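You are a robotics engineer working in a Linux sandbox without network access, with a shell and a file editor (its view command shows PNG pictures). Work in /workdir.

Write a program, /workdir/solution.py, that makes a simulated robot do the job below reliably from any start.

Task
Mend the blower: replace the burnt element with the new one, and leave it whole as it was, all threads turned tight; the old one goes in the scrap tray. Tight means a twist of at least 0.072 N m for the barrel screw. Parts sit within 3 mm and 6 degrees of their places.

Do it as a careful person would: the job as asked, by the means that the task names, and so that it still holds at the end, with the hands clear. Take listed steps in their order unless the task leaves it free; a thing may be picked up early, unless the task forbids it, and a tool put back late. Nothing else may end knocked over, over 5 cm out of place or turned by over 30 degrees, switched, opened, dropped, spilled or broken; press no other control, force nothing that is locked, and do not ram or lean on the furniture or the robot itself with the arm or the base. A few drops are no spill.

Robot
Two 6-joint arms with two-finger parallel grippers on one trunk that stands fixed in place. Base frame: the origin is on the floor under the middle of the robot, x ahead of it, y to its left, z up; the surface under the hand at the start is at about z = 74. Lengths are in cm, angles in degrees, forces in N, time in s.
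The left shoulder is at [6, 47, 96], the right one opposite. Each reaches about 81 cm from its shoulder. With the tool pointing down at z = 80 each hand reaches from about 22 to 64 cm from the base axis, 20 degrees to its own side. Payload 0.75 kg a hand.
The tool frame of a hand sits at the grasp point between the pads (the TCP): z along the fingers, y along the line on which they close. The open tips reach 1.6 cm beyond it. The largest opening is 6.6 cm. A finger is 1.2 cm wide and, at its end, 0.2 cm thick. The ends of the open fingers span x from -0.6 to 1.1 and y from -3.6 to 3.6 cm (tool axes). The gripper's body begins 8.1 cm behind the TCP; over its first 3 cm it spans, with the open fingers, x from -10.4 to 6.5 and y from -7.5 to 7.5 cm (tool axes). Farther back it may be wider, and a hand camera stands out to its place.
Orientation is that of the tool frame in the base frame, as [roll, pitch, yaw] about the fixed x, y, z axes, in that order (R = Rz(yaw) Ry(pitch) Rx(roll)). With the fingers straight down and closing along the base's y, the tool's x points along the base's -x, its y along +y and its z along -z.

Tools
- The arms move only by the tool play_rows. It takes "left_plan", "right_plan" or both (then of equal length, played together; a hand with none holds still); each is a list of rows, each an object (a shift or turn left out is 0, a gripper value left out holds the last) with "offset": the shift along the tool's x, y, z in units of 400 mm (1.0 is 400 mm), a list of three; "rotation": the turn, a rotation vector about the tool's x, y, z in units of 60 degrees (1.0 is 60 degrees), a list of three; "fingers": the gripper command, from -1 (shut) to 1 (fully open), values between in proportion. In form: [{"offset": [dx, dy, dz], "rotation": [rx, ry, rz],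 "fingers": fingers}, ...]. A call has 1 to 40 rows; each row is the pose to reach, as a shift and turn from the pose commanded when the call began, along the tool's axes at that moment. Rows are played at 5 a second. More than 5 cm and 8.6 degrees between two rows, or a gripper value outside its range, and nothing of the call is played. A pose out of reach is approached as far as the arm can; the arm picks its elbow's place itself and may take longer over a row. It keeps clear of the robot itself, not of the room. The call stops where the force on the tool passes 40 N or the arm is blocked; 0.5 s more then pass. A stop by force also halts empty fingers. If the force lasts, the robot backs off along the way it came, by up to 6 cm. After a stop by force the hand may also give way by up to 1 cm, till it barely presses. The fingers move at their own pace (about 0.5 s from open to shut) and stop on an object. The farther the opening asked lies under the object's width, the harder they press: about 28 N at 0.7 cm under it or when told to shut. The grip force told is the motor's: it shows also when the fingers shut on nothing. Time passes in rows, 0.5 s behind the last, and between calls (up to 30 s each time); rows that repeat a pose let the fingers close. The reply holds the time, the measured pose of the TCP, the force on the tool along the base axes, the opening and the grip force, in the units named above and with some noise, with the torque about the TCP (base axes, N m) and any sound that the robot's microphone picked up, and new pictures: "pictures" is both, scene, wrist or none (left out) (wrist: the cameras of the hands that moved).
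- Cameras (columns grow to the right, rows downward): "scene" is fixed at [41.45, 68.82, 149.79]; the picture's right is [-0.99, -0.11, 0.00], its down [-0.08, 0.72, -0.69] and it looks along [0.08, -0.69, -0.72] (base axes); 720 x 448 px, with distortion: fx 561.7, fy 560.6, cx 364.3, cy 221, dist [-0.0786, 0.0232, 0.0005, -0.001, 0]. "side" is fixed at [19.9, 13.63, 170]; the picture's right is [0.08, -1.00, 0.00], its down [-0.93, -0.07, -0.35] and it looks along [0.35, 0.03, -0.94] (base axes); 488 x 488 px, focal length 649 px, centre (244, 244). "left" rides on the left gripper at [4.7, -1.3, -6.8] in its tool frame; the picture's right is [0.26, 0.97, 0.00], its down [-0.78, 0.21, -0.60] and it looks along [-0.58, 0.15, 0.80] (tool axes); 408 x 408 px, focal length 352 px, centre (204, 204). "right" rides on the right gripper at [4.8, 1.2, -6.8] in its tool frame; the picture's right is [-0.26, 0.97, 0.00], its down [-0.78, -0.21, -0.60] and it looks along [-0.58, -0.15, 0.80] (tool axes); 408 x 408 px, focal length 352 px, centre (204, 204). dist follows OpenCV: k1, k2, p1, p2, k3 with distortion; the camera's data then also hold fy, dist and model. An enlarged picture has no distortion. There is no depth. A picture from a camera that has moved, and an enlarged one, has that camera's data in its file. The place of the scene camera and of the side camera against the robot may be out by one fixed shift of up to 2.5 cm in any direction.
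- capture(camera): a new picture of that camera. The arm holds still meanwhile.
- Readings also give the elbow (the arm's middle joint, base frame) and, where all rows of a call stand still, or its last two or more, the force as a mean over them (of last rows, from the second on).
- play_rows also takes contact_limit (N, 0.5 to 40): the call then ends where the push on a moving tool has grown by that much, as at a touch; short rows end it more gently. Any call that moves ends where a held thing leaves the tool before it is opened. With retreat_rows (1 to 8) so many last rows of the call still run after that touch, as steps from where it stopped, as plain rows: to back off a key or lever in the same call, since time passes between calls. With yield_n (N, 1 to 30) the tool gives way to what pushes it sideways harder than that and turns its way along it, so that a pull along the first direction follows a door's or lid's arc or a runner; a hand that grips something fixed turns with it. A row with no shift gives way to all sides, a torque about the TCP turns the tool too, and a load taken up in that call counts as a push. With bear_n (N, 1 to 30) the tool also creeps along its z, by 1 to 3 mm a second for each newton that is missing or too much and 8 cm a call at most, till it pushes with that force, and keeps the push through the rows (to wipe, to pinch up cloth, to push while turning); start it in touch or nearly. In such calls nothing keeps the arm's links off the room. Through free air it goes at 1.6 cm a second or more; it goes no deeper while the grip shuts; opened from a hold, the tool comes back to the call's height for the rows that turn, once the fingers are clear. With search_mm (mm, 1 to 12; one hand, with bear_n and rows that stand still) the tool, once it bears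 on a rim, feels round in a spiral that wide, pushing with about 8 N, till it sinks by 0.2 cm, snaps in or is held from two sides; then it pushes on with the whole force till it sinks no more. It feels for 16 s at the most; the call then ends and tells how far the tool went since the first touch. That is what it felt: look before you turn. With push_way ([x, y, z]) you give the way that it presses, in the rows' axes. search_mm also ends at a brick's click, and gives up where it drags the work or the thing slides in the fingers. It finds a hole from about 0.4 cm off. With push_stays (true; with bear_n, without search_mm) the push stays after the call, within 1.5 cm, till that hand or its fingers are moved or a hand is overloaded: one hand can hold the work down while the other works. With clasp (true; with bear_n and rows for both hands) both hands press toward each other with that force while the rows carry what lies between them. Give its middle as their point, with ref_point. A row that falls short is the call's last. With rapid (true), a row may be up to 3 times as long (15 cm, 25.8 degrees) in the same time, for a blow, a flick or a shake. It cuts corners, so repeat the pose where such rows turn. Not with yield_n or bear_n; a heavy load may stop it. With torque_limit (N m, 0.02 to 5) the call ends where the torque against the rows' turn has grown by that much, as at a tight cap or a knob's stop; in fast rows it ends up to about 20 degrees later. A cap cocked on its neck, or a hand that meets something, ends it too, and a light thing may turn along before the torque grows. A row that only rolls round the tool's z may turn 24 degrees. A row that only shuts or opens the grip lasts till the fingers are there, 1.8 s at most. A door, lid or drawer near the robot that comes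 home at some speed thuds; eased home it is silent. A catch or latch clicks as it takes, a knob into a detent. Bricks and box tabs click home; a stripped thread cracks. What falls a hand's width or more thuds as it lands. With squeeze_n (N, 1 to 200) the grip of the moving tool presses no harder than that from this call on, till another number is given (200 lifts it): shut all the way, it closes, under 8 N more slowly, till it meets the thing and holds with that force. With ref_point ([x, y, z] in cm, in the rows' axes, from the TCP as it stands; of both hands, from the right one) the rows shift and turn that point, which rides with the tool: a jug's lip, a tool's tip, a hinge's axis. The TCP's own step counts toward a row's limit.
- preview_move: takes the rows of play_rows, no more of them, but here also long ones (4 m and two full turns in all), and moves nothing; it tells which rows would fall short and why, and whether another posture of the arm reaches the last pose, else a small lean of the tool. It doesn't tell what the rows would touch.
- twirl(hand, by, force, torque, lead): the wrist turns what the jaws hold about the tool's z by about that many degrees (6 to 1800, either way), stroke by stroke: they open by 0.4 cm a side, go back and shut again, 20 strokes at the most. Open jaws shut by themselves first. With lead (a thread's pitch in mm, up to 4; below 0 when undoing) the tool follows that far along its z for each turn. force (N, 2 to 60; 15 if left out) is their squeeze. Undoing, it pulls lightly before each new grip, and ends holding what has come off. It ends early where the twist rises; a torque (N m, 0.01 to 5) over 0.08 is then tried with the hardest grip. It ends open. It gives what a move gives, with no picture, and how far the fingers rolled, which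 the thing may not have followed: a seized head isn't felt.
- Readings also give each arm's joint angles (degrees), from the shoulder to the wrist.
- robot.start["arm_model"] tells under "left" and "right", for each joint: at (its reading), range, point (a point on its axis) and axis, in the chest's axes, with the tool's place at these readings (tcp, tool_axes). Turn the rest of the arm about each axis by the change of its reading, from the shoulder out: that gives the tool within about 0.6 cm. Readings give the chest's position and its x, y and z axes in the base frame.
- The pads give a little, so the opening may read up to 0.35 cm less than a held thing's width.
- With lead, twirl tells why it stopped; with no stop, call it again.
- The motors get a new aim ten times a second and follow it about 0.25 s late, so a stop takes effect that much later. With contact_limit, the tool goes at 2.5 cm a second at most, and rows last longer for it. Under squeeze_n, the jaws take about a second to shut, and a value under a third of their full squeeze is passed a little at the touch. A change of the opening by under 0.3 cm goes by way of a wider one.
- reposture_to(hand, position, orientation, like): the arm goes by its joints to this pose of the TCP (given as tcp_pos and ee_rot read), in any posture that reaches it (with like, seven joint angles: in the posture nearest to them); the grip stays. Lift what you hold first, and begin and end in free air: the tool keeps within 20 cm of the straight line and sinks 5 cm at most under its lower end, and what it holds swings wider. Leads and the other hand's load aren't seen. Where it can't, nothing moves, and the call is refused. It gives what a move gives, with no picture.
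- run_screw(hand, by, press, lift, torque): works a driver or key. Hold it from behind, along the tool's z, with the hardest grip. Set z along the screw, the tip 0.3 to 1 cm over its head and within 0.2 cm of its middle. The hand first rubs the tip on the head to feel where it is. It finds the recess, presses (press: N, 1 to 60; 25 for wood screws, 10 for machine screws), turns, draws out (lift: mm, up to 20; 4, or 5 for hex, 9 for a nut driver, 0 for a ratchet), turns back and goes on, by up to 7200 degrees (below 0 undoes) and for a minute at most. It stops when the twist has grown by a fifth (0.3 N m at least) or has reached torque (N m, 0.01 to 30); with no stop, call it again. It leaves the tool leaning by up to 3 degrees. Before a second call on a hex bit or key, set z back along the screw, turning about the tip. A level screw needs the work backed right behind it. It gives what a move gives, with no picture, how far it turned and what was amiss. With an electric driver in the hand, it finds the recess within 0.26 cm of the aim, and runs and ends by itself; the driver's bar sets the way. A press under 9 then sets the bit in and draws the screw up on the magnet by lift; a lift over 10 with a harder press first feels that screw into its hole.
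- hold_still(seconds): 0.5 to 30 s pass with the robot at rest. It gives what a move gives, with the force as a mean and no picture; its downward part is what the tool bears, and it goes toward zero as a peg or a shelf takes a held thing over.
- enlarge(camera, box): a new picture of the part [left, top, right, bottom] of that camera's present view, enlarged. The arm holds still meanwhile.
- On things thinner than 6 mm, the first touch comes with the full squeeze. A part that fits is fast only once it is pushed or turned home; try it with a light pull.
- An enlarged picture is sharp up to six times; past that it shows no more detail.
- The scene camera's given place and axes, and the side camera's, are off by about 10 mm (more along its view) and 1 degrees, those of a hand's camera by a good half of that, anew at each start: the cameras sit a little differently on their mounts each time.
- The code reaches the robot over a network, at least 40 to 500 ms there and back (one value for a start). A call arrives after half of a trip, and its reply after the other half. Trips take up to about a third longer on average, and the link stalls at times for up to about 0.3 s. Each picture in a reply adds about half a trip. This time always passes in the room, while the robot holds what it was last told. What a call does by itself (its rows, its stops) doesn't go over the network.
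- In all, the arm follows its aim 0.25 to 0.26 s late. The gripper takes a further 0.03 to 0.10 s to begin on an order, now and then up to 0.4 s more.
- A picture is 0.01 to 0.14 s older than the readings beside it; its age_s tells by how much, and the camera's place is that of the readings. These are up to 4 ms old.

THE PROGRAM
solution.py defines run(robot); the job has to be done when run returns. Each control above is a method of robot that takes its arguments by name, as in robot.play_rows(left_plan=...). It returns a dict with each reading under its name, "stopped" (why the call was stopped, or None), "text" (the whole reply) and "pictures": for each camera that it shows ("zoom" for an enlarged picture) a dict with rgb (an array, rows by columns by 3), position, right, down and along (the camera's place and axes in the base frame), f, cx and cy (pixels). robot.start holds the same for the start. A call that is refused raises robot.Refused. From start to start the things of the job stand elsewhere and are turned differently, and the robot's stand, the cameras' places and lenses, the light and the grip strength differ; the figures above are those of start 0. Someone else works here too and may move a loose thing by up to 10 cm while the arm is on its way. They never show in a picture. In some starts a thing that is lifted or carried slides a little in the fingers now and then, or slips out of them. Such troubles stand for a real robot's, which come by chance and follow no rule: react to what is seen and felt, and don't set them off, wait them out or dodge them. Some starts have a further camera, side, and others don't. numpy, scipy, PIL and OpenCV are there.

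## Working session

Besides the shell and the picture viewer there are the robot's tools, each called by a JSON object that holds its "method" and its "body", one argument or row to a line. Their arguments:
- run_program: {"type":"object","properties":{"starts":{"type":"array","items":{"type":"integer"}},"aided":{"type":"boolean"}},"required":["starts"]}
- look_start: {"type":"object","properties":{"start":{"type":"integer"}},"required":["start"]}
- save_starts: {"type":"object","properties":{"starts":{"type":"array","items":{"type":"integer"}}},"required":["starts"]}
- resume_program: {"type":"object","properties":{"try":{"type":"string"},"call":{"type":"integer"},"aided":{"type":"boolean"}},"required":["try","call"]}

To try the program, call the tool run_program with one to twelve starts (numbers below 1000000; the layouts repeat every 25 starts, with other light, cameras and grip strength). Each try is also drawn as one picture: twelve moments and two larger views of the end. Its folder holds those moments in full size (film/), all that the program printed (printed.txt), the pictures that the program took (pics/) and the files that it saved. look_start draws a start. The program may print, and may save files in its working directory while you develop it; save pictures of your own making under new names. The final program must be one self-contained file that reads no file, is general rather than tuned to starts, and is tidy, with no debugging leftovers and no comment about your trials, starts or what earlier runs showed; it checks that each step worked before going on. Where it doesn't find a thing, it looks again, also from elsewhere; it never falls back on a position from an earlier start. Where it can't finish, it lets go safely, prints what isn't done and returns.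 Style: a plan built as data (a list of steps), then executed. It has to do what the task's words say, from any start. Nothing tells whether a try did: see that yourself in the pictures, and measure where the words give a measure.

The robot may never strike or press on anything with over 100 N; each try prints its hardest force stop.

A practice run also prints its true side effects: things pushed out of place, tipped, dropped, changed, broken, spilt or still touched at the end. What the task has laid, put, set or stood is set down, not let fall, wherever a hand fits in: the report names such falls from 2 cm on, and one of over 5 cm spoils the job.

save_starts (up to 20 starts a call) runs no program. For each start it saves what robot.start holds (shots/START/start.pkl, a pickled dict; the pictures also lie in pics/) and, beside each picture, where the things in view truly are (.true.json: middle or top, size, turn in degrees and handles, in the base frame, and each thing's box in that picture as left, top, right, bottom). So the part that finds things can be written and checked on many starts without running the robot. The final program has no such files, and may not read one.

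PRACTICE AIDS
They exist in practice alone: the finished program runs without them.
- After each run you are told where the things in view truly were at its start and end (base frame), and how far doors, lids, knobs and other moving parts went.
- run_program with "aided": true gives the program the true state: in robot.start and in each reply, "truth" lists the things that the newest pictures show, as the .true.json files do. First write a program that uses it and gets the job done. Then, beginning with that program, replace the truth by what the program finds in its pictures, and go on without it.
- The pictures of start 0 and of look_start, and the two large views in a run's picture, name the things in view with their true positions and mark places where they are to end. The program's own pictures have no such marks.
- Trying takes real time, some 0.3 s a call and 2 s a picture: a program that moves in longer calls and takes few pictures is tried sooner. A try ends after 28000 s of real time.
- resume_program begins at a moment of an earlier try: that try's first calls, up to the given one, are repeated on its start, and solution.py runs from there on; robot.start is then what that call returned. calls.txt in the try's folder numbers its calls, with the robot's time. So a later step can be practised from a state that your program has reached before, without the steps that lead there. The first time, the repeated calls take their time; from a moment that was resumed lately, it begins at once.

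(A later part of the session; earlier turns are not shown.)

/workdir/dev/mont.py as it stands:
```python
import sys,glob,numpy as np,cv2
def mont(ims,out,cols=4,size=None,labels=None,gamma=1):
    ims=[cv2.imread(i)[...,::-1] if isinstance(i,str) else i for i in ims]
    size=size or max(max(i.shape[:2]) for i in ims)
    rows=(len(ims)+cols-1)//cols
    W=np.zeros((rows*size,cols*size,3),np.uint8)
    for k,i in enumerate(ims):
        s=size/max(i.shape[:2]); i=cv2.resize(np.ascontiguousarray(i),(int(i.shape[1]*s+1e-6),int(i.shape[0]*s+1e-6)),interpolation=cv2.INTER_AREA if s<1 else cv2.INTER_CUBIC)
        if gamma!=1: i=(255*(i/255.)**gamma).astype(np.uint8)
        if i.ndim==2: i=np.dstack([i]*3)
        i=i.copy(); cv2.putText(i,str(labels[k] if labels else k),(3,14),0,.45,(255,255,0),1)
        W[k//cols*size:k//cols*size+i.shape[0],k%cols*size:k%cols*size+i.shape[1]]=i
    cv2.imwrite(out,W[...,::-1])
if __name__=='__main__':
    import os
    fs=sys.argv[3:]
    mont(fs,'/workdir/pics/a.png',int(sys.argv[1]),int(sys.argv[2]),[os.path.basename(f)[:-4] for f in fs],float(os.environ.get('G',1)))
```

```bash
cd /workdir; cat dev/src/j_job.py
```

```text
# ---------------------------------------------------------------- the job

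# For each part: the height of its foot where it meets what it goes onto, how widely it feels about
# there at the first try, and whether it snaps in.
Fit = collections.namedtuple("Fit", "entry search snaps")
FITS = {"new element": Fit(0.9, 0.22, True), "sleeve": Fit(5.2, 0, False), "barrel": Fit(6.8, 0, False),
        "guard": Fit(4.8, 0, False), "nozzle": Fit(7.5, 0, True)}
NUDGED = vec(0.06, 0.06, 0.005, 0.02, 0.02, 0.6)
SEATED = vec(0.03, 0.03, 0.03, 0.3, 0.3, 0.7)
# The height of the bit in a tight screw, how far a screw rises until it is free, and how far in one stroke.
BIT_HEIGHT, THREAD, RISE = 0.56, 0.47, 0.055
STROKE, TIGHT_TORQUE = 270, 0.18
# The height of a tight screw's top.
HEAD_HEIGHT = 0.77
UNDO_SCREWS = [("undo", 0), ("undo", 1), ("put_back", "driver")]


class Job(Hands):
    """The steps of the repair. Each may be called again after it has failed."""

    def __init__(self, robot):
        super().__init__(robot)
        self.levels = [BIT_HEIGHT] * len(SCREW_HOLES)

    def stack_height(self):
        return max([part.p[2] + part.model.top for part in self.world.riders(self.blower)], default=0)

    def height_of(self, thing):
        return self.world.relative(thing, self.blower)[0][2]

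    def look_at_blower(self, around=None, width=None):
        """The left camera learns where the blower and its outermost part are."""
        arm, world = self.left, self.world
        self.view = world.snap(arm, around, width)
        world.make_out(arm, self.view, self.blower, (NUDGED, 10 * NUDGED), ORIGIN, 0.4)
        world.observe(arm, self.view, self.board)
        return [world.observe(arm, self.view, part) for part in world.riders(self.blower)[-1:]]

    def shows_on_top(self):
        return min(self.look_at_blower()) > WELL_SEEN

    def gauge(self, thing, play=IN_JAWS):
        """Learns how the held part stands to the blower; returns the height of its foot."""
        self.regard(thing, play)
        self.look_at_blower()
        self.world.observe(self.left, self.view, thing)
        return self.height_of(thing)

    def pull_off(self, thing):
        """Grips the outermost part and draws it straight up until it is free."""
        def look(_):
            if not self.shows_on_top():
                raise Trouble(f"the {thing.name} does not show on the blower")

        arm, rested = self.left, (thing.p, thing.R)
        self.stand_by(self.right)
        self.grip_from_above(thing, look)
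        p, R = arm.pose()
        for _ in range(5):
            if arm.pose()[0][2] < p[2] + 0.7:
                arm.push(0.5 * Z)
        if self.gauge(thing, IN_JAWS * (1, 1, 5, 1, 1, 1)) < SEATS[thing.name] + 0.4:
            self.release(thing, self.blower, *rested, SEATED)
            raise Trouble(f"the {thing.name} does not come off", UNDO_SCREWS if thing.name == "barrel" else ())
        arm.move(p + (self.stack_height() - SEATS[thing.name] + 2.2) * Z, R, step=0.9)
        self.regard(thing)

    def wrist_for(self, thing, p, R):
        """The angle of the last joint at which the held thing has this pose on the board."""
        at, axes, _ = self.aim(thing, self.board, p, R)
        return wrap(bearing(axes[:, 0]) - bearing(thing.parent.chain.shoulder - at))

    def either_way(self, thing, p, yaw):
        """Of two turns of the held thing, half a turn apart, the one that is easier for the wrist."""
        return min((turn(Z * yaw), turn(Z * (yaw + 180))), key=lambda R: abs(self.wrist_for(thing, p, R)))

    def take_off(self, name):
        """Takes a part off and stands it aside; the barrel on the bar, which leaves room for its screws."""
        thing = self.world[name]
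        if thing.p is None:
            self.locate(thing)
        if thing.parent is self.blower:
            self.pull_off(thing)
        if thing.parent is self.left and name == "barrel":
            self.set_down(thing, BAR_TOP, self.either_way(thing, BAR_TOP, 90), floor=BAR_TOP[2])
        elif thing.parent is self.left:
            self.park(thing)

    def is_in_tray(self, thing):
        p, R = self.world.relative(thing, self.world["tray"])
        return thing.parent is self.board and np.all(np.abs(p + R @ thing.model.middle) < (5.5, 4, 3))

    def scrap(self, name):
        thing, tray = self.world[name], self.world["tray"]
        self.find(tray.name)
        if thing.p is None:
            self.locate(thing)
        if self.is_in_tray(thing):
            return
        self.fetch(thing, self.right)
        self.stand_by(self.left)
        self.face(self.right, self.world.place_of(tray), 30)
        self.check_on(self.right, tray)
        spots = [(tray.p + x * tray.R[:, 0]) * (1, 1, 0) for x in (0, -1.5, 1.5)]
        self.lay_down(thing, spots, TRAY_FLOOR, look=[tray])
        self.forget(thing)
        self.seek(thing)
        if not self.is_in_tray(thing):
            raise Trouble(f"the {name} is not in the tray")

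    def steer(self, thing, R, height, how, **options):
        """Brings the foot of the held part to this height over the plate."""
        how(self.left, *self.aim(thing, self.blower, height * Z, R), **options)

    def wriggle(self, thing, R, top, bottom, width):
        """Lowers the held part while it swings about its axis and circles, ever wider up to this width.

        As it bears on something, the arm gives way outward; so the circles lie a little inward.
        """
        arm, poses = self.left, []
        inward = unit((arm.chain.shoulder - self.world.place_of(self.blower)) * (1, 1, 0))
        for row in range(1, 37 if width else 9):
            sunk, swing_width = min(row / 8, 1), width * min((36 - row) / 3, 1)
            place = swing_width * (0.2 + row / 45) * heading(40 * row) + (top + (bottom - top) * sunk) * Z
            at, axes, about = self.aim(thing, self.blower, place, turn(30 * swing_width * np.sin(0.9 * row) * Z) @ R)
            poses.append((at + 0.3 * width * sunk * inward, axes))
        arm.play(arm.through(poses, about), free=False)

    def start_on(self, thing, R):
        """Gets the held part started on what it goes onto; where it catches, it feels about."""
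        (entry, search, _), clear = FITS[thing.name], self.stack_height()
        self.steer(thing, R, clear + 3, self.travel)
        for height in (clear + 1.5, entry + 0.4):
            self.gauge(thing)
            self.steer(thing, R, height, Arm.go, within=0.1, step=1.2)
        for width in (search, 0.16, 0.22, 0.26, 0.22, 0.26):
            self.steer(thing, R, entry + 0.3, Arm.settle)
            self.gauge(thing, IN_JAWS / 2)
            self.steer(thing, R, entry + 0.3, Arm.settle, within=0.05)
            self.wriggle(thing, R, entry + 0.15, entry - 0.45, width)
            if self.gauge(thing, IN_JAWS * (1, 1, 3, 1, 1, 1)) < entry - 0.2:
                return
        raise Trouble(f"the {thing.name} does not go on")

    def is_fast(self):
        """Presses the held part harder until it snaps in; if it is silent, tries it with a light pull."""
        for _ in range(3):
            if not self.link.heard("snap"):
                self.left.push(-0.3 * Z)
        return self.link.heard("snap") or self.left.push(0.1 * Z) + self.left.push(0.35 * Z) < 0.15

    def press_down(self, thing, R):
        for height in (0, -0.3):
            self.steer(thing, R, SEATS[thing.name] + height, Arm.nudge, free=False)

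    def is_down(self, thing):
        return self.gauge(thing, IN_JAWS * (1, 1, 3, 1, 1, 1)) < SEATS[thing.name] + 0.2

    def screw_heads(self, risen, half):
        """What the present picture shows where the heads of the barrel's screws are if they stand upright."""
        p, R = self.world.seen_from(self.left, self.world["barrel"])
        return [self.view.patch(p + R @ (hole + (HEAD_HEIGHT + risen) * Z), R, half) for hole in SCREW_HOLES]

    def seat_barrel(self, barrel):
        """Lowers the barrel until both its screws stand in their holes. One that misses tips over, and looks different."""
        hanging = None
        for _ in range(8):
            self.steer(barrel, UPRIGHT, 1.3, Arm.go, within=0.2, step=0.7)
            self.gauge(barrel)
            hanging = hanging or self.screw_heads(0, 0.32)
            self.steer(barrel, UPRIGHT, 0.95, Arm.settle, within=0.06)
            self.wriggle(barrel, UPRIGHT, 0.85, 0.55, 0.13)
            self.press_down(barrel, UPRIGHT)
            if not self.is_down(barrel):
                continue
            if all(cv2.matchTemplate(now, before, cv2.TM_CCOEFF_NORMED).max() > 0.58
                   for now, before in zip(self.screw_heads(THREAD, 0.52), hanging)):
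                return True
        return False

    def seat(self, thing, R):
        """Takes a part that is started all the way down; returns whether it is home."""
        seat = SEATS[thing.name]
        if self.height_of(thing) > seat + 1.5:
            self.steer(thing, R, seat + 1.2, Arm.move, step=0.7)
            self.gauge(thing)
            self.steer(thing, R, seat + 1.1, Arm.settle, within=0.06)
            self.steer(thing, R, seat + 0.5, Arm.nudge)
        self.press_down(thing, R)
        return self.is_fast() if FITS[thing.name].snaps else self.is_down(thing)

    def put_on(self, name):
        thing, R = self.world[name], UPRIGHT
        self.fetch(thing, self.left)
        if name == "new element":
            self.sight_pins(thing)
            R = self.either_way(thing, ORIGIN, 0)
        self.link.sounds.clear()
        self.start_on(thing, R)
        if not (self.seat_barrel(thing) if name == "barrel" else self.seat(thing, R)):
            raise Trouble(f"the {name} does not go home")
        self.release(thing, self.blower, SEATS[name] * Z, R, SEATED)
        if not self.shows_on_top():
            self.lose(thing, "does not show on its seat")

    def put_back(self, name):
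        thing = self.world[name]
        self.fetch(thing, self.right)
        p, R = self.taken_from[name]
        self.set_down(thing, p, R @ turn(-Z * bearing(-thing.R[2])) @ turn(Z * bearing(R[2])))
        self.stand_by(self.right)

    def steer_bit(self, spot, height, how, **options):
        """Brings the driver's tip to this height over a spot of the plate."""
        place = self.world.place_of(self.blower, spot + height * Z)
        how(self.left, place, frame(-Z, self.left.pose()[1][:, 0]), self.world["driver"].p, **options)

    def carry_bit(self, place):
        self.travel(self.left, place, downward(bearing(self.left.chain.shoulder - place)), self.world["driver"].p)

    def sight_tip(self):
        """Learns just where the driver's tip is, with the plain mat behind it."""
        driver, arm = self.world["driver"], self.left
        spot = self.free_spots(arm, lambda place, free: min(free, 8) - 0.05 * norm(place - arm.chain.shoulder))[0]
        self.carry_bit(self.world.place_of(self.board, spot + 8 * Z))
        self.regard(driver, IN_JAWS * (1, 1, 2, 1, 1, 12))
        self.view = self.world.snap(arm, self.world.place_of(driver), 4.5)
        plays, rolls = (IN_JAWS * (0.5, 0.5, 0.5, 0.5, 0.5, 5), 2 * IN_JAWS), [(0, roll, 0) for roll in (0, 20, -20, 45)]
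        if not self.world.make_out(arm, self.view, driver, plays, self.grip_point(driver), 0.6, rolls):
            raise Trouble("the driver's tip does not show")

    def look_at_bit(self):
        """Learns where the driver's tip is on the blower, and returns that."""
        if min(self.look_at_blower(self.world.place_of(self.world["driver"]), 7)) < 0.3:
            raise Trouble("the barrel does not show beside the driver's tip")
        return self.world.relative(self.world["driver"], self.blower)[0]

    def bring_bit(self, screw):
        """Takes the driver's tip to a screw. A touch on the plate beside it tells how far the tip stands out."""
        driver, beside = self.world["driver"], turn(-50 * Z) @ SCREW_HOLES[screw]
        for _ in range(3):
            self.fetch(driver, self.left)
            self.sight_tip()
            if self.is_held_well(driver):
                break
        self.carry_bit(self.world.place_of(self.blower, beside + 10 * Z))
        for height in (5, 0.9):
            self.look_at_blower()
            self.steer_bit(beside, height, Arm.go, step=2)
        for depth in (0.45, 0.8, 1.15):
            self.steer_bit(beside, 0.65 - depth, Arm.nudge, free=False)
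            self.steer_bit(beside, -depth, Arm.nudge, free=False)
            if self.look_at_bit()[2] > 0.25 - depth:
                self.world.loosen(driver, (0, 0, 0.3, 0, 0, 0))
                self.world.touch(driver, self.blower, beside, (9, 9, 0.01))
                return self.steer_bit(beside, self.levels[screw] + 0.8, Arm.move)
        raise Trouble("the driver's tip does not meet the plate")

    def stroke(self, screw, way):
        """Sets the bit into a screw and swings the wrist once. Returns whether that met the torque."""
        arm, hole, level = self.left, SCREW_HOLES[screw], self.levels[screw]
        is_firm = level < BIT_HEIGHT + 2.5 * RISE
        arm.roll(arm.q[5] - way * STROKE / 2)
        self.steer_bit(hole, level + 0.65, Arm.settle, within=0.15)
        self.look_at_bit()
        for tries_left in (3, 2, 1, 0):
            self.steer_bit(hole, level + 0.6, Arm.settle, within=0.09)
            self.steer_bit(hole, level + 0.2, Arm.nudge)
            self.steer_bit(hole, level - (0.45 if is_firm or way > 0 else 0.2), Arm.nudge, free=False)
            miss = self.world.relative(self.world["driver"], self.blower)[0] - hole - level * Z
            if norm(miss[:2]) < 0.18 and miss[2] < 0.18 or not tries_left:
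                break
            self.lift_bit(screw)
        limit = TIGHT_TORQUE * (2 if is_firm and way < 0 else 1)
        return (arm.roll(way * STROKE, 12 if is_firm else 22, torque_limit=limit)
                and arm.roll(way * min(40, 170 - abs(arm.q[5])), 8, torque_limit=limit))

    def lift_bit(self, screw):
        arm, driver = self.left, self.world["driver"]
        height = self.height_of(driver)
        arm.nudge(arm.point(driver.p) + 0.8 * Z, arm.pose()[1], driver.p)
        if self.height_of(driver) < height + 0.55:
            self.steer_bit(SCREW_HOLES[screw], height + 0.8, Arm.nudge)

    def drive(self, screw, way, is_done):
        """Works a screw, stroke by stroke. The bit's height tells whether it sat in the screw, and how far that is out."""
        driver, hole, levels, doubts = self.world["driver"], SCREW_HOLES[screw], [], 0
        self.bring_bit(screw)
        for _ in range(20):
            resists = self.stroke(screw, way)
            tip = self.look_at_bit() - hole
            sat = (norm(tip[:2]) < 0.35 and -0.2 < tip[2] - BIT_HEIGHT < THREAD + 0.2
                   and abs(tip[2] - self.levels[screw] + way * RISE / 2) < 0.14 + RISE * doubts)
            doubts = 0 if sat else doubts + 1
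            if sat:
                self.world.loosen(driver, (0, 0, 0, 0.1, 0.4, 0), self.grip_point(driver))
                self.world.touch(driver, self.blower, hole, (0.05, 0.05, 9))
                self.levels[screw] = self.height_of(driver)
                levels.append(self.levels[screw])
            self.lift_bit(screw)
            done = sat and is_done(self.levels[screw] - BIT_HEIGHT, resists, levels)
            if done or resists or not sat:
                self.steer_bit(hole, 10, Arm.move)
                if done:
                    return
                if doubts > 5:
                    break
                self.bring_bit(screw)
        raise Trouble(f"screw {screw + 1} does not come to its end")

    def undo(self, screw):
        """Turns a screw back until it has risen by its thread and rises no more."""
        def is_free(risen, resists, levels):
            stays = len(levels) > 3 and np.ptp(levels[-4:]) < 1.5 * RISE
            return risen > 0.7 * THREAD and (resists or stays or len(levels) > THREAD / RISE + 1)

        self.drive(screw, -1, is_free)

    def tighten(self, screw):
        """Turns a screw in until it is down and resists with the torque."""
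        self.drive(screw, 1, lambda risen, resists, _: resists and risen < 0.4 * THREAD)

    def clear_hands(self):
        for arm in self.world.arms:
            self.back_off(arm)
            self.stand_by(arm)

    def recover(self):
        """After a setback: notes what has left the jaws, gets the hands clear and looks at the blower again."""
        self.link.call("hold_still", seconds=1)
        for arm in self.world.arms:
            thing = self.held_by(arm)
            if thing is not None and not self.is_gripped(thing):
                self.forget(thing)
            if self.held_by(arm) is None:
                arm.set_fingers(arm.gap + 1.2)
            self.back_off(arm)
        self.world.doubt_arms()
        self.part_hands()
        for arm in self.world.arms:
            if self.held_by(arm) is None:
                arm.set_fingers(arm.OPENING)
        if self.blower.p is not None:
            self.check_blower()

    def put_away(self, hand):
        """Sets down whatever a hand still holds."""
        thing = self.held_by(getattr(self, hand))
        if thing is not None and thing.parent is self.left and angle_between(thing.R[:, 2], -Z) < 45:
            (self.park if RESTS[thing.name][0][1][2, 2] > 0.9 else self.hand_over)(thing)
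        if thing is not None and isinstance(thing.parent, Arm):
            self.lay_handily(thing)

    def let_go(self, hand):
        """The last resort: lowers a hand over a free place until its load rests on the mat, and opens it."""
        arm = getattr(self, hand)
        thing = self.held_by(arm)
        if thing is not None:
            spot = self.free_spots(arm, lambda place, free: min(free, 10) - 0.1 * norm(place - arm.chain.shoulder))[0]
            place, R = self.world.place_of(self.board, spot), arm.pose()[1]
            self.travel(arm, place + Z * (3 - Room(self.world, arm).height(place, R)), R)
            for _ in range(12):
                if arm.push(-0.5 * Z) < 0.2:
                    break
            self.release(thing, self.board, *self.world.relative(thing, self.board), SHIFTED)

    def attempt(self, action, *arguments):
        """Does a step, and returns the trouble if there was one."""
        try:
            getattr(self, action)(*arguments)
        except Trouble as trouble:
            return trouble
        except (ValueError, np.linalg.LinAlgError) as fault:
            return Trouble(f"a reckoning failed ({fault})")
        return None


PLAN = [
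    ("learn_mount", "right"),
    ("learn_mount", "left"),
    ("find_kit",),
    ("survey",),
    ("find", "tray"),
    ("find", "driver"),
    ("find", "new element"),
    ("take_off", "nozzle"),
    ("take_off", "guard"),
    *UNDO_SCREWS,
    ("take_off", "barrel"),
    ("take_off", "sleeve"),
    ("scrap", "burnt element"),
    ("put_on", "new element"),
    ("put_on", "sleeve"),
    ("put_on", "barrel"),
    ("tighten", 0),
    ("tighten", 1),
    ("put_back", "driver"),
    ("put_on", "guard"),
    ("put_on", "nozzle"),
    ("clear_hands",),
]
RETREAT = [("put_away", "left"), ("put_away", "right"), ("let_go", "left"), ("let_go", "right"), ("clear_hands",)]
MOST_SETBACKS = 6


def describe(step):
    return " ".join(map(str, step)).replace("_", " ")


def execute(job, plan):
    """Works through a plan; a step that fails is tried again. Returns the steps that are not done."""
    steps, setbacks = collections.deque(plan), collections.Counter()
    while steps:
        step = steps[0]
        trouble = job.attempt(*step)
        if trouble is None:
            steps.popleft()
            continue
        print(f"Setback in '{describe(step)}': {trouble}")
        setbacks[step] += 1
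        job.attempt("recover")
        if setbacks[step] > MOST_SETBACKS:
            break
        steps.extendleft(reversed(trouble.first))
    return steps


def run(robot):
    job = Job(robot)
    left_over = execute(job, PLAN)
    if left_over:
        for step in RETREAT:
            execute(job, [step])
        print("Not done:", "; ".join(map(describe, left_over)))
    else:
        print("The blower is mended.")
```

```bash
cd /workdir; cat dev/dbg.py dev/drive.py dev/S.py dev/lg.sh dev/show.py; head -40 runs/079_start105/log.txt | cut -c1-200
```

```text
# development hooks: logging of observations, truth comparison, state pickles
import json,os
NPIC=[0]; SPENT={}; LOG=[]; CALLS=[0]; VERB=[1]; TRUTH={}; PLAYS=[]; SCREWS=[]
_call=Link.call
def call(self,name,**kw):
    t0=time.time(); s0=self.readings['time']; r=_call(self,name,**kw); CALLS[0]+=1; NPIC[0]+=name in('capture','enlarge'); e=SPENT.setdefault(name,[0,0,0]); e[0]+=1; e[1]+=time.time()-t0; e[2]+=self.readings['time']-s0
    for t in r.get('truth',[]):
        if 'centre' in t: TRUTH[t['name']]=dict(t,call=CALLS[0])
    s=[(t['centre'],t['yaw'],t['tilt']) for t in r.get('truth',[]) if 'barrel screw' in t['name'] and 'centre' in t]
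    if s: SCREWS[:]=s
    if r.get('stopped') and VERB[0]: print('      ! call',CALLS[0],r['stopped'][:90])
    h=[l for l in r.get('text','').split('\n') if 'heard' in l]
    if h and VERB[0]: print('      ~ call',CALLS[0],h)
    return r
Link.call=call
def _all(w,arm):
    LOG[-1]['all']={t.name:w.seen_from(arm,t) for t in w.things.values() if t.p is not None}
    LOG[-1]['sketch']=[t.name for t in w.things.values() if t.model is not MODELS[t.name]]
    LOG[-1]['hands']=[(h.gap,*w.seen_from(arm,h)) for h in w.arms]
_match=World.match
def match(self,arm,view,item):
    p0,R0=self.seen_from(arm,item)
    f,lesson=_match(self,arm,view,item); p,R=lesson[:2]
    name=item.side+' hand' if isinstance(item,Arm) else item.name
    if not getattr(view,'logged',0):
        view.logged=1; LOG.append(dict(view=dict(k=NPIC[0],f=view.f,cx=view.centre[0]+.5,cy=view.centre[1]+.5),call=CALLS[0],arm=arm.side,gap=arm.gap,items=[])); _all(self,arm)
    LOG[-1]['items'].append((name,p0,R0,p,R,f))
    if name not in LOG[-1]['all']: _all(self,arm)
    if VERB[0]>1: print('      obs',CALLS[0],arm.side[0],name,'%.2f'%f,'d',R.T@(p-p0),R.T@rotvec(R@R0.T))
    return f,lesson
World.match=match
_learn=World.learn
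def learn(self,viewer,*a):
    _learn(self,viewer,*a)
    if isinstance(viewer,Arm): _all(self,viewer)
World.learn=learn
_play=Arm.play
def play(self,path,free=True):
    q0,s0=self.q,self.play_state.copy(); boost=1; _play(self,path,free); PLAYS.append((CALLS[0],self.side,q0,s0,path[-1],len(path),free,boost,self.q,self.play_state.copy()))
Arm.play=play
def savelog(name='log.pkl'):
    for e in LOG: e['view'].update(back=e['view']['k']-NPIC[0]-1,dir=os.getcwd())
    pickle.dump(LOG,open(name,'wb')); pickle.dump(PLAYS,open('plays.pkl','wb'))
def dump(job,name,**more):
    w=job.world; w.catch_up(); ref=lambda x:None if x is None else ('arm',x.side) if isinstance(x,Arm) else ('thing',x.name)
    S=dict(more,time=job.link.readings['time'],tcp=job.link.readings['left_tcp_pos'],calls=CALLS[0],spread=w.spread,arms={a.side:(a.errors,a.play_state,w.joints[a],w.mounts[a]) for a in w.arms},
       things={t.name:(ref(t.parent),t.p,t.R) for t in w.things.values()},model=job.link.robot.start['arm_model'],sketch=[t.name for t in w.things.values() if t.model is not MODELS[t.name]],
       notes={k:v for k,v in vars(job).items() if isinstance(v,(dict,list,float,int,np.ndarray))})
    pickle.dump(S,open(name,'wb'))
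def restore(cls,robot,name):
    S=pickle.load(open(name,'rb')); robot.start['arm_model']=S['model']; robot.start['pictures']=START['pictures']
    job=cls(robot); w=job.world; CALLS[0]=S['calls']; w.spread=S['spread']
    for a in w.arms: a.errors,a.play_state,w.joints[a],w.mounts[a]=S['arms'][a.side]
    for n,(par,p,R) in S['things'].items():
        t=w[n]; t.p,t.R=p,R; t.parent=None if par is None else w[par[1]] if par[0]=='thing' else getattr(w,par[1])
    for n in S.get('sketch',[]): w[n].model=SKETCHES[n]
    n=S['notes']; job.last_seen.update(n.pop('last_seen')); vars(job).update(n); return job
TN={'new element':('new element',vec(0,0,2.15)),'burnt element':('burnt element',vec(0,0,2.15)),'tray':('scrap tray',vec(0,0,1.4)),'driver':('cross screwdriver',vec(0,0,10.2)),
    'nozzle':('nozzle',vec(0,0,2.2)),'guard':('heat guard',vec(0,0,2.9)),'barrel':('steel barrel',vec(0,0,3.75)),'sleeve':('sleeve',vec(0,0,2.9)),'blower':('hand blower',vec(3.75,0,-4.55))}
def compare(job,*names):
    w=job.world; out=[]
    for n in names:
        T=[t for k,t in TRUTH.items() if TN[n][0] in k and ('hand blower'!=TN[n][0] or 'board' not in k)]
        if w[n].p is None or not T: out.append(n+' ?'); continue
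        t=T[0]; p,R=w.relative(w[n],None)
        out.append('%s err%s tilt %.1f/%s yaw %.0f/%s%s'%(n,p+R@TN[n][1]-t['centre'],angle_between(R[:,2],Z),t['tilt'],bearing(R[:,0]) if R[2,2]>.7 else bearing(R[:,2]),t['yaw'],'' if t['call']==CALLS[0] else ' (old %d)'%(CALLS[0]-t['call'])))
    print('   =',CALLS[0],'; '.join(out))
_shut=Hands.shut
def shut(self,arm,thing):
    p,R=self.world.relative(thing,arm); sf=arm.set_fingers; gaps=[]
    arm.set_fingers=lambda *a,**k:(sf(*a,**k),gaps.append(arm.gap))[0]
    try: _shut(self,arm,thing)
    finally:
        del arm.set_fingers
        h=-p@R[:,2]
        if VERB[0]: print('   shut',CALLS[0],arm.side,thing.name,'gap',gaps[:1],'h %.2f'%h,'off',p+R[:,2]*h,'axis',R[:,2])
Hands.shut=shut

def _tr(name,part='centre'): return [t[part] for k,t in TRUTH.items() if name in k]
_stroke=Job.stroke
def stroke(self,screw,way):
    c=CALLS[0]; r=_stroke(self,screw,way)
    if VERB[0]: print('   stroke',CALLS[0],'n',CALLS[0]-c,screw,way,r,'M',self.left.read('moment')[2],'q7',round(self.left.q[5]),'pre',self.world.relative(self.world['driver'],self.blower)[0]-SCREW_HOLES[screw],end=' ')
    return r
Job.stroke=stroke
_touch=World.touch
def touch(self,thing,base,place,within):
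    p=self.relative(thing,base)[0]-place; t0=thing.p; _touch(self,thing,base,place,within)
    if VERB[0]: print('TOUCH' if within[0]>1 else 'sat',p,'tip',thing.p,'d',thing.p-t0,end='\n' if within[0]>1 else ' ')
World.touch=touch
_lift=Job.lift_bit
def lift_bit(self,screw):
    if VERB[0]: print('at',self.world.relative(self.world['driver'],self.blower)[0]-SCREW_HOLES[screw],'fit',' '.join('%s%.0f'%(i[0][:3],100*i[5]) for i in LOG[-1]['items']),[s[0][2] for s in SCREWS])
    _lift(self,screw)
Job.lift_bit=lift_bit
_sight=Job.sight_tip
def sight_tip(self):
    d=self.world['driver']; p0=d.p; _sight(self)
    if VERB[0]: print('   sight',CALLS[0],d.p,'d',d.p-p0,'roll %.0f'%bearing(d.R[:,0]),'gap',self.left.gap,'fit',[round(i[5],2) for e in LOG[-2:] for i in e['items']])
Job.sight_tip=sight_tip
_gauge=Job.gauge
def gauge(self,thing,*a):
    h=_gauge(self,thing,*a); p,R=self.world.relative(thing,self.blower)
    if VERB[0]: print('   gauge',CALLS[0],thing.name,p,rotvec(R),'fit',' '.join('%s%.0f'%(i[0][:3],100*i[5]) for i in LOG[-1]['items'] if i[5] is not None),'F',self.left.read('wrist_force'))
    return h
Job.gauge=gauge
_pins=Job.sight_pins
def sight_pins(self,thing):
    r0=bearing(thing.R[:,0]); ps=World.pin_scores; sc=[]
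    World.pin_scores=lambda *a:(sc.append(ps(*a)),sc[-1])[1]
    try: _pins(self,thing)
    finally: World.pin_scores=ps; print('   pins',CALLS[0],'roll %.1f -> %.1f'%(r0,bearing(thing.R[:,0])),sc,[round(i[5],2) for e in LOG[-2:] for i in e['items']])
Job.sight_pins=sight_pins
_heads=Job.screw_heads; HANG=[]
def screw_heads(self,risen,half):
    h=_heads(self,risen,half)
    if risen: print('   heads',CALLS[0],[round(float(cv2.matchTemplate(a,b,cv2.TM_CCOEFF_NORMED).max()),2) for a,b in zip(h,HANG)],SCREWS)
    else: HANG[:]=h
    return h
Job.screw_heads=screw_heads
_choose=Hands.choose_grip
def choose_grip(self,thing):
    t0=time.process_time(); g=_choose(self,thing); room=Room(self.world,g.arm,g.opening,but=(thing,self.other(g.arm))); p,R,d=self.grip_pose(room,thing,g)
    if VERB[0]: print('   grip',g.arm.side,np.round(g[1:],2),'depth %.2f lean %.0f leeway %.2f'%(d,angle_between(R[:,2],-Z),room.leeway(p,R,0)),'at',thing.p+thing.R@thing.model.middle,round(bearing(thing.R[:,2])),'cpu %.1f'%(time.process_time()-t0))
    return g
Hands.choose_grip=choose_grip
def traced(cls,name):
    f=getattr(cls,name)
    def g(self,*a,**k):
        if VERB[0]: print('  >',CALLS[0],name,*[x.name for x in a if isinstance(x,Thing)],flush=True)
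        return f(self,*a,**k)
    setattr(cls,name,g)
for _n in 'seek locate pick_lying pick_standing lay_handily hand_over park pull_off find_pins check_blower is_fast seat_barrel sight_pins'.split(): traced(Job,_n)
CFG=json.load(open('/workdir/dev/cfg.json'))
globals().update(CFG.get('set',{}))
class Done(Exception): pass
import builtins
LOGF=open('log.txt','w',buffering=1); NOTES=[]
def print(*a,**k):
    builtins.print(*a,file=LOGF,**k)
    if a and str(a[0]).startswith(('Setback','Not done','The blower','LEFT','END','TROUBLE')): NOTES.append('@%d '%CALLS[0]+' '.join(map(str,a))[:110])
_attempt=Job.attempt; NEXT=[0]; T0=time.time()
def attempt(self,action,*args):
    step=(action,*args); k=NEXT[0]; own=k<len(PLAN) and PLAN[k]==step
    if own and k>=CFG.get('end',99) or time.time()-T0>CFG.get('cap',3300): raise Done
    print('STEP',k if own else '-',action,*args,'call',CALLS[0],'t',self.link.readings['time'],'real',round(time.time()-T0),flush=True)
    r=_attempt(self,action,*args)
    if r is None and own: NEXT[0]+=1
    dump(self,'c%d.pkl'%CALLS[0],step=NEXT[0],trouble=r is not None)
    open('states.txt','a').write('%s %s c%d.pkl\n'%(self.link.readings['time'],','.join(map(str,self.link.readings['left_tcp_pos'])),CALLS[0]))
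    if r is not None:
        import traceback; print('   at',' > '.join('%s:%d'%(f.name,f.lineno) for f in traceback.extract_tb(r.__traceback__)[1:] if f.name!='g'),'call',CALLS[0])
    elif TRUTH and args and args[0] in TN: compare(self,'blower',args[0])
    if r is not None and CFG.get('halt'): print('TROUBLE',r); raise Done
    return r
Job.attempt=attempt
_run=run
def run(robot):
    VERB[0]=CFG.get('verb',1); print('wall',time.strftime('%H:%M:%S')); job=None
    try:
        if robot.start['time']==0 and CFG.get('exp0'):
            exec(open('/workdir/dev/'+CFG['exp0']).read(),globals()); return experiment(Job(robot))
        if robot.start['time']==0: return _run(robot)
        if 'state' in CFG: name=glob.glob('/workdir/runs/'+CFG['state'])[0]
        else:
            key='%s %s '%(robot.start['time'],','.join(map(str,robot.start['left_tcp_pos'])))
            name=[os.path.dirname(f)+'/'+l.split()[2] for f in sorted(glob.glob('/workdir/runs/*/states.txt')) for l in open(f) if l.startswith(key)][-1]
        S=pickle.load(open(name,'rb')); job=restore(Job,robot,name); NEXT[0]=CFG.get('step',S.get('step')); print('resumed',name)
        if CFG.get('exp'):
            exec(open('/workdir/dev/'+CFG['exp']).read(),globals()); return experiment(job)
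        if S.get('trouble'): job.attempt('recover')
        print('LEFT',list(execute(job,PLAN[NEXT[0]:])))
    except Done: pass
    finally:
        savelog(); print('END call',CALLS[0],'real',round(time.time()-T0),'wall',time.strftime('%H:%M:%S'),'cpu',round(time.process_time()),'cwd',os.getcwd(),'MB',__import__('resource').getrusage(0).ru_maxrss//1024,{k:np.round(v).tolist() for k,v in SPENT.items()}); builtins.print('\n'.join(NOTES if len(NOTES)<9 else NOTES[:4]+['...']+NOTES[-4:]))
import glob,pickle,sys,time
for _f in sorted(glob.glob('/workdir/dev/src/[a-y]_*.py')): exec(compile(open(_f).read(),_f,'exec'))
np.set_printoptions(precision=2,suppress=True,linewidth=200)
START=pickle.load(open('/workdir/shots/0/start.pkl','rb'))
def slim(r): return {k:v for k,v in r.items() if k not in('pictures','text')}
def arms(robot):
    if 'arm_model' not in robot.start: robot.start['arm_model']=START['arm_model']
    k=Link(robot); return k,Arm(k,'left'),Arm(k,'right')
def truth(k,name):
    return [t for t in k.readings.get('truth',[]) if name in t['name'] and 'centre' in t]
def brief(k,name): print('     ',[(t['name'][:9],t['centre'],t['yaw'],t['tilt']) for t in truth(k,name)])
def extra(k):
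    L=[l for l in k.readings['text'].split('\n') if not l.startswith(('time:','left_','right_','chest','left joints','right joints'))]
    if L: print('   TEXT',L)
def show(A,tag=''):
    print(tag,'t',A.link.readings['time'],A.read('tcp_pos'),A.read('ee_rot'),'F',A.read('wrist_force'),'M',A.read('moment'),'gap',A.gap,A.link.readings['stopped'] or '')
def Rm(e): return Rotation.from_euler('xyz',e,degrees=True).as_matrix()
def spin(A,tip,ax,ang,P=None,step=8.,dz=0):
    p0,R0=A.pose(); P=p0+R0@tip if P is None else P; a=R0@ax; n=int(max(1,np.ceil(abs(ang)/step))); Q=[]; q=A.q
    for i in range(1,n+1):
        R=turn(a*ang*i/n)@R0; q=A.reach(P+a*dz*i/n-R@tip,R,q); Q.append(q)
    return Q
def cal0(L):
    L.errors[OFFSETS]=[0.3,0.45,-2.2,0,-2.1,0.4]
    G=turn([1.5,1.5,0])@downward(180); tip=vec(0,.05,12.85); S=vec(45.13,27.69,85.3)+[.09,.08,0]
    q=L.chain.solve(S-G@tip,G); p,R=L.pose_at(q); L.errors[18:21]=vec(45.5,27.1,85.2)-p-R@tip
    return L.errors[18:21],R[:,2]
def tr(k,*names):
    out=[]
    for n in names:
        for t in truth(k,n): out.append('%s %s y%s t%s'%(t['name'].split()[-1][:4],t['centre'],t['yaw'],t['tilt']))
    print('    ','; '.join(out),(k.readings['stopped'] or '')[:60],[l for l in k.readings['text'].split('\n') if 'heard' in l] or '')
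# lg.sh RUN FROMSTEP TOSTEP
awk -v a="^STEP $2 " -v b="^STEP $3 " '$0~a{f=1} $0~b{f=0} f' /workdir/runs/$1/log.txt | sed 's/\[array.*)\]//; s/fit //; s/new element/ne/g; s/  */ /g; s/\[ /[/g' | cut -c1-${4:-170}
# python3 dev/show.py run cols size call...   (overlay of logged views; no calls: all)
exec(open('/workdir/dev/tune.py').read())
run=(glob.glob('/workdir/runs/'+sys.argv[1])+glob.glob('/workdir/runs/%s*'%sys.argv[1]))[0]; L=pickle.load(open(run+'/log.pkl','rb')); sel=sys.argv[4:]
def want(c): return not sel or any((int(s.split('-')[0])<=c<=int(s.split('-')[-1])) for s in sel)
ims=[];lab=[]
for e in L:
    if not want(e['call']): continue
    v=View(unpack(e['view'])); names=[i[0] for i in e['items']]
    items=[((SKETCHES if n in e.get('sketch',[]) else MODELS)[n],*pr) for n,pr in e['all'].items() if n in names]; extra=[(MODELS[n],*pr) for n,pr in e['all'].items() if n not in names]
    for side,(g,p,R) in zip(('left','right'),e['hands']): (items if side+' hand' in names else extra).append((hand_model(g),p,R))
    if os.environ.get('RAW'): items=items[:0]; ims.append(v.rgb.astype(np.uint8))
    else: ims.append(overlay(v,items,scale=int(sys.argv[3])/v.size.max(),extra=extra,gamma=.8))
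    lab.append('%d %s '%(e['call'],e['arm'][0])+' '.join('%s%.0f'%(i[0][:3],100*i[5]) for i in e['items'] if i[5] is not None))
mont(ims,'/workdir/pics/a.png',int(sys.argv[2]),int(sys.argv[3]),lab)
wall 19:59:14
STEP 0 learn_mount right call 0 t 0.0 real 0
STEP 1 learn_mount left call 7 t 8.0 real 7
   at learn_mount:107 call 29
Setback in 'learn mount left': the left camera does not show its fingers clearly
STEP - recover call 29 t 36.5 real 28
STEP 1 learn_mount left call 35 t 46.5 real 32
   at learn_mount:107 call 56
Setback in 'learn mount left': the left camera does not show its fingers clearly
STEP - recover call 56 t 72.4 real 53
STEP 1 learn_mount left call 62 t 82.2 real 57
   at learn_mount:107 call 83
Setback in 'learn mount left': the left camera does not show its fingers clearly
STEP - recover call 83 t 108.3 real 77
STEP 1 learn_mount left call 89 t 118.2 real 82
   at learn_mount:107 call 110
Setback in 'learn mount left': the left camera does not show its fingers clearly
STEP - recover call 110 t 144.4 real 102
STEP 1 learn_mount left call 116 t 154.3 real 107
   at learn_mount:107 call 137
Setback in 'learn mount left': the left camera does not show its fingers clearly
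STEP - recover call 137 t 179.9 real 125
STEP 1 learn_mount left call 143 t 189.8 real 130
   at learn_mount:107 call 164
Setback in 'learn mount left': the left camera does not show its fingers clearly
STEP - recover call 164 t 215.6 real 152
STEP 1 learn_mount left call 170 t 225.5 real 157
   at learn_mount:107 call 191
Setback in 'learn mount left': the left camera does not show its fingers clearly
STEP - recover call 191 t 251.0 real 176
STEP - put_away left call 197 t 260.9 real 182
STEP - put_away right call 197 t 260.9 real 182
STEP - let_go left call 197 t 260.9 real 182
STEP - let_go right call 197 t 260.9 real 182
STEP - clear_hands call 197 t 260.9 real 182
Not done: learn mount left; find kit; survey; find tray; find driver; find new element; take off nozzle; take off guard; undo 0; undo 1; put back driver; take off barrel; take off sleeve; scrap burnt 
END call 197 real 182 wall 20:02:16 cpu 10 cwd /workdir/runs/079_start105 MB 216 {'play_rows': [124.0, 112.0, 245.0], 'capture': [66.0, 40.0, 0.0], 'hold_still': [7.0, 6.0, 16.0]}
```

```bash
cd /workdir; head -40 runs/079_start117/log.txt | cut -c1-200; for s in 100 102 103 104 107 111 115 119 123 124; do echo $s; grep -m6 -E "match (left|right) (left|right)" runs/079_start$s/log.txt | cut -c1-100; done
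```

```text
wall 19:59:17
STEP 0 learn_mount right call 0 t 0.0 real 0
STEP 1 learn_mount left call 7 t 8.1 real 7
   at learn_mount:107 call 29
Setback in 'learn mount left': the left camera does not show its fingers clearly
STEP - recover call 29 t 33.6 real 27
STEP 1 learn_mount left call 35 t 42.7 real 31
   at learn_mount:107 call 56
Setback in 'learn mount left': the left camera does not show its fingers clearly
STEP - recover call 56 t 66.1 real 50
STEP 1 learn_mount left call 62 t 75.1 real 54
   at learn_mount:107 call 83
Setback in 'learn mount left': the left camera does not show its fingers clearly
STEP - recover call 83 t 98.3 real 72
STEP 1 learn_mount left call 89 t 107.3 real 76
   at learn_mount:107 call 110
Setback in 'learn mount left': the left camera does not show its fingers clearly
STEP - recover call 110 t 130.2 real 95
STEP 1 learn_mount left call 116 t 139.3 real 99
   at learn_mount:107 call 137
Setback in 'learn mount left': the left camera does not show its fingers clearly
STEP - recover call 137 t 162.3 real 116
STEP 1 learn_mount left call 143 t 171.3 real 120
   at learn_mount:107 call 164
Setback in 'learn mount left': the left camera does not show its fingers clearly
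STEP - recover call 164 t 194.3 real 139
STEP 1 learn_mount left call 170 t 203.3 real 145
   at learn_mount:107 call 191
Setback in 'learn mount left': the left camera does not show its fingers clearly
STEP - recover call 191 t 226.5 real 164
STEP - put_away left call 197 t 235.5 real 168
STEP - put_away right call 197 t 235.5 real 168
STEP - let_go left call 197 t 235.5 real 168
STEP - let_go right call 197 t 235.5 real 168
STEP - clear_hands call 197 t 235.5 real 168
Not done: learn mount left; find kit; survey; find tray; find driver; find new element; take off nozzle; take off guard; undo 0; undo 1; put back driver; take off barrel; take off sleeve; scrap burnt 
END call 197 real 168 wall 20:02:05 cpu 10 cwd /workdir/runs/079_start117 MB 216 {'play_rows': [124.0, 102.0, 221.0], 'capture': [66.0, 36.0, 0.0], 'hold_still': [7.0, 6.0, 14.0]}
100
102
103
104
107
111
115
119
123
124
```

```bash
cd /workdir; python3 dev/show.py 079_start105 4 400 0-30; cat dev/tune.py; cat dev/refit.py
```

```text
import sys,json,os
sys.path.insert(0,'/workdir/dev')
exec(open('/workdir/dev/S.py').read())
from mont import mont
def unpack(v): return v if 'rgb' in v else dict(v,rgb=cv2.imdecode(v['png'],cv2.IMREAD_COLOR) if 'png' in v else cv2.imread(sorted(glob.glob(v['dir']+'/pics/*.png'),key=lambda f:int(os.path.basename(f).split('_')[0]))[v['back']])[...,::-1].copy())
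def loadpic(f):
    p=json.load(open(f[:-4]+'.json')); p['rgb']=cv2.imread(f)[...,::-1].copy(); return p
COL={RAGGED:(255,160,200),ANY:(255,255,0),PALE:(255,255,255),DARK:(0,255,255),WARM:(255,0,0),COOL:(0,0,255),GREEN:(0,255,0),NOT_GREEN:(255,0,255)}
NOSCREEN=np.zeros((0,4,3))
def faces_of(items):
    F=[m.quads[m.solid&m.facing(-R.T@p)]@R.T+p for m,p,R in items]
    return np.concatenate(F) if F else NOSCREEN
def overlay(view,items,scale=2,gamma=.7,crop=None,extra=[],pad=20):
    im=(255*(view.rgb/255)**gamma).astype(np.uint8); P=[];T=[]
    for k,(m,p,R) in enumerate(items):
        loc,n,t=view.trace(m,p,R,Screen(faces_of([x for j,x in enumerate(items) if j!=k]+extra),NOSCREEN),most=700)
        P.append(view.project(loc@R.T+p));T.append(t)
    x0=y0=0
    if crop is not None:
        Q=np.vstack([P[k] for k in crop])
        if len(Q):
            c=(Q.min(0)+Q.max(0))/2;h=int(min(np.ptp(Q,axis=0).max()/2+pad,view.size.min()/2-1)); c=np.clip(c,h,view.size-h-1).astype(int)
            x0,y0=c-h; im=im[y0:y0+2*h,x0:x0+2*h]; scale=scale*408/(2*h)
    im=cv2.resize(im,None,fx=scale,fy=scale,interpolation=cv2.INTER_CUBIC)
    for p,t in zip(np.vstack(P),np.concatenate(T)):
        q=(p-[x0,y0]+.5)*scale-.5
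        cv2.circle(im,(int(q[0]*16),int(q[1]*16)),10,COL[t],-1,cv2.LINE_AA,4)
    return im
def anchor(model,loc):
    a,b=model.ends[:,0],model.ends[:,1]; d=b-a; L=np.maximum((d*d).sum(1),1e-9)
    t=np.clip((loc@d.T-(a*d).sum(1))/L,0,1)
    dist=(loc*loc).sum(1)[:,None]-2*(loc@a.T+t*(loc@d.T))+(a*a).sum(1)+2*t*(a*d).sum(1)+t*t*L
    e=dist.argmin(1); return e,t[np.arange(len(e)),e][:,None]
def lens(v,P):
    if not hasattr(v,'f0'): v.f0,v.c0=v.f,v.centre
    v.f=v.f0*(1+P.get('df',0)/100); v.centre=v.c0+vec(P.get('dcx',0),P.get('dcy',0))*v.f0/352
def tune(scene,P,shots,sig,reaches=(8,6,4,3,3,2,2),fixed=(),psig=0.5,verbose=True):
    """scene(P,shot)->list of (model,p,R) in shot frame; shot: dict(view,group,p,R) ; groups share a 6-dof correction with prior sig (about frame origin).
    Items flagged by a 4th element False are only occluders."""
    names=[k for k in P if k not in fixed]; P0=dict(P); groups=sorted({s['group'] for s in shots}); n=len(names); N=n+6*len(groups)
    for s in shots: s.setdefault('p0',s['p']); s.setdefault('R0',s['R'])
    for reach in reaches:
        H=np.zeros((N,N));g=np.zeros(N);res=[];cache={}
        for s in shots:
            key=s.get('key')
            if key not in cache or key is None:
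                cache[key]=[scene(P,s)]+[scene({**P,k:P[k]+1e-3},s) for k in names]
            S=cache[key]; v=s['view']; lens(v,P); place=lambda it:(it[0],s['p']+s['R']@it[1],s['R']@it[2])
            items=[place(it) for it in S[0]]; gi=n+6*groups.index(s['group']); s['res']=[]
            for k,(m,p,R) in enumerate(items):
                if len(S[0][k])>3: continue
                loc,nor,t=v.trace(m,p,R,Screen(np.concatenate([faces_of([x for j,x in enumerate(items) if j!=k]),s.get('things',NOSCREEN)]),s.get('screen',NOSCREEN)))
                if len(loc)<3: continue
                pts=loc@R.T+p; pix=v.project(pts); miss,st=v.nearest_edges(pix,nor,t,reach)
                w=np.clip((st-1.5)/6,0,1)/(1+(miss/(.6*reach))**2)**2*0.3/.25
                J=np.zeros((len(loc),N)); J[:,gi:gi+6]=np.einsum('ni,nij->nj',nor,v.shifts(pts,s['p']))
                J[:,gi:gi+6]=J[:,gi:gi+6]
                e,u=anchor(m,loc); base=v.project((m.ends[e,0]*(1-u)+m.ends[e,1]*u)@R.T+p)
                for j in range(n):
                    m2,p2,R2=place(S[1+j][k]); lens(v,{**P,names[j]:P[names[j]]+1e-3})
                    J[:,j]=((v.project((m2.ends[e,0]*(1-u)+m2.ends[e,1]*u)@R2.T+p2)-base)*nor).sum(1)/1e-3
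                lens(v,P); idx=np.r_[0:n,gi:gi+6]; Jc=J[:,idx]
                H[np.ix_(idx,idx)]+=(Jc.T*w)@Jc; g[idx]+=(Jc.T*w)@miss; r=np.where(st>3,miss,9); res.append(r); s['res'].append(r)
        for j,k in enumerate(names): H[j,j]+=1/psig**2; g[j]+=(P0[k]-P[k])/psig**2
        for i,G in enumerate(groups):
            s=[s for s in shots if s['group']==G][0]; d=np.r_[s['p0']-s['p'],rotvec(s['R0']@s['R'].T)]; W=np.linalg.inv(sig) if np.ndim(sig)==2 else np.diag(1/np.square(sig))
            H[n+6*i:n+6*i+6,n+6*i:n+6*i+6]+=W; g[n+6*i:n+6*i+6]+=W@d
        d=np.linalg.solve(H,g)
        for j,k in enumerate(names): P[k]+=d[j]
        for s in shots:
            c=d[n+6*groups.index(s['group']):][:6]; s['p']=s['p']+c[:3]; s['R']=turn(c[3:])@s['R']
        r=np.abs(np.concatenate(res))
        if verbose: print(reach,'median %.2f in1 %.2f'%(np.median(r),(r<1).mean()),flush=True)
    sd=np.sqrt(np.diag(np.linalg.inv(H)))
    print(', '.join('%s=%.3f(%.3f)'%(k,P[k],e) for k,e in zip(names,sd)))
    return P
# python3 dev/refit.py run name cols size calls... : refits the present model in logged views; green = found, red = not
exec(open('/workdir/dev/tune.py').read())
def load(run,sel=()):
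    L=pickle.load(open((glob.glob('/workdir/runs/'+run)+glob.glob('/workdir/runs/%s*'%run))[0]+'/log.pkl','rb'))
    return [e for e in L if not sel or any((int(s.split('-')[0])<=e['call']<=int(s.split('-')[-1])) for s in sel)]
def refit(e,name,model=None,sig=(.15,.15,.15,1,1,1)):
    v=View(unpack(e['view'])); m=model or MODELS[name]; p,R=e['all'][name]
    scr=Screen(faces_of([(MODELS[n],*pr) for n,pr in e['all'].items() if n!=name]),faces_of([(hand_model(g),a,b) for g,a,b in e['hands']]))
    step,cov,found,n=v.fit(m,p,R,np.diag(np.square(sig)),scr)
    return v,m,p+step[:3],turn(step[3:])@R,scr,found,n,R.T@step[:3],R.T@step[3:]
def draw(v,m,p,R,scr,size,crop=True):
    loc,nor,t=v.trace(m,p,R,scr); pts=loc@R.T+p; pix=v.project(pts); noise=np.hypot(.45,.012*v.f/pts[:,2])
    miss,st=v.nearest_edges(pix,nor,t,2+np.median(noise)); ok=(np.abs(miss/noise)<2)&(st>3)
    im=(255*(v.rgb/255)**.75).astype(np.uint8); c=(pix.min(0)+pix.max(0))/2; h=int(min(np.ptp(pix,axis=0).max()/2+15,v.size.min()/2-1)) if crop else int(v.size.min()/2-1); c=np.clip(c,h,v.size-h-1).astype(int)
    x0,y0=c-h; k=size/(2*h); im=cv2.resize(im[y0:y0+2*h,x0:x0+2*h],(size,size),interpolation=cv2.INTER_CUBIC)
    for q,o in zip((pix-[x0,y0]+.5)*k-.5,ok): cv2.circle(im,(int(q[0]*16),int(q[1]*16)),14,(0,255,0) if o else (255,0,0),-1,cv2.LINE_AA,4)
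    return im
if __name__=='__main__':
    run,name,cols,size=sys.argv[1:5]; ims=[];lab=[]
    for e in load(run,sys.argv[5:]):
        if name not in [i[0] for i in e['items']]: continue
        v,m,p,R,scr,f,n,d,r=refit(e,name); print(e['call'],'%.2f'%f,n,d,r)
        if n>=15: ims.append(draw(v,m,p,R,scr,int(size),not os.environ.get('FULL'))); lab.append('%d %.2f'%(e['call'],f))
    mont(ims,'/workdir/pics/a.png',int(cols),int(size),lab)
```

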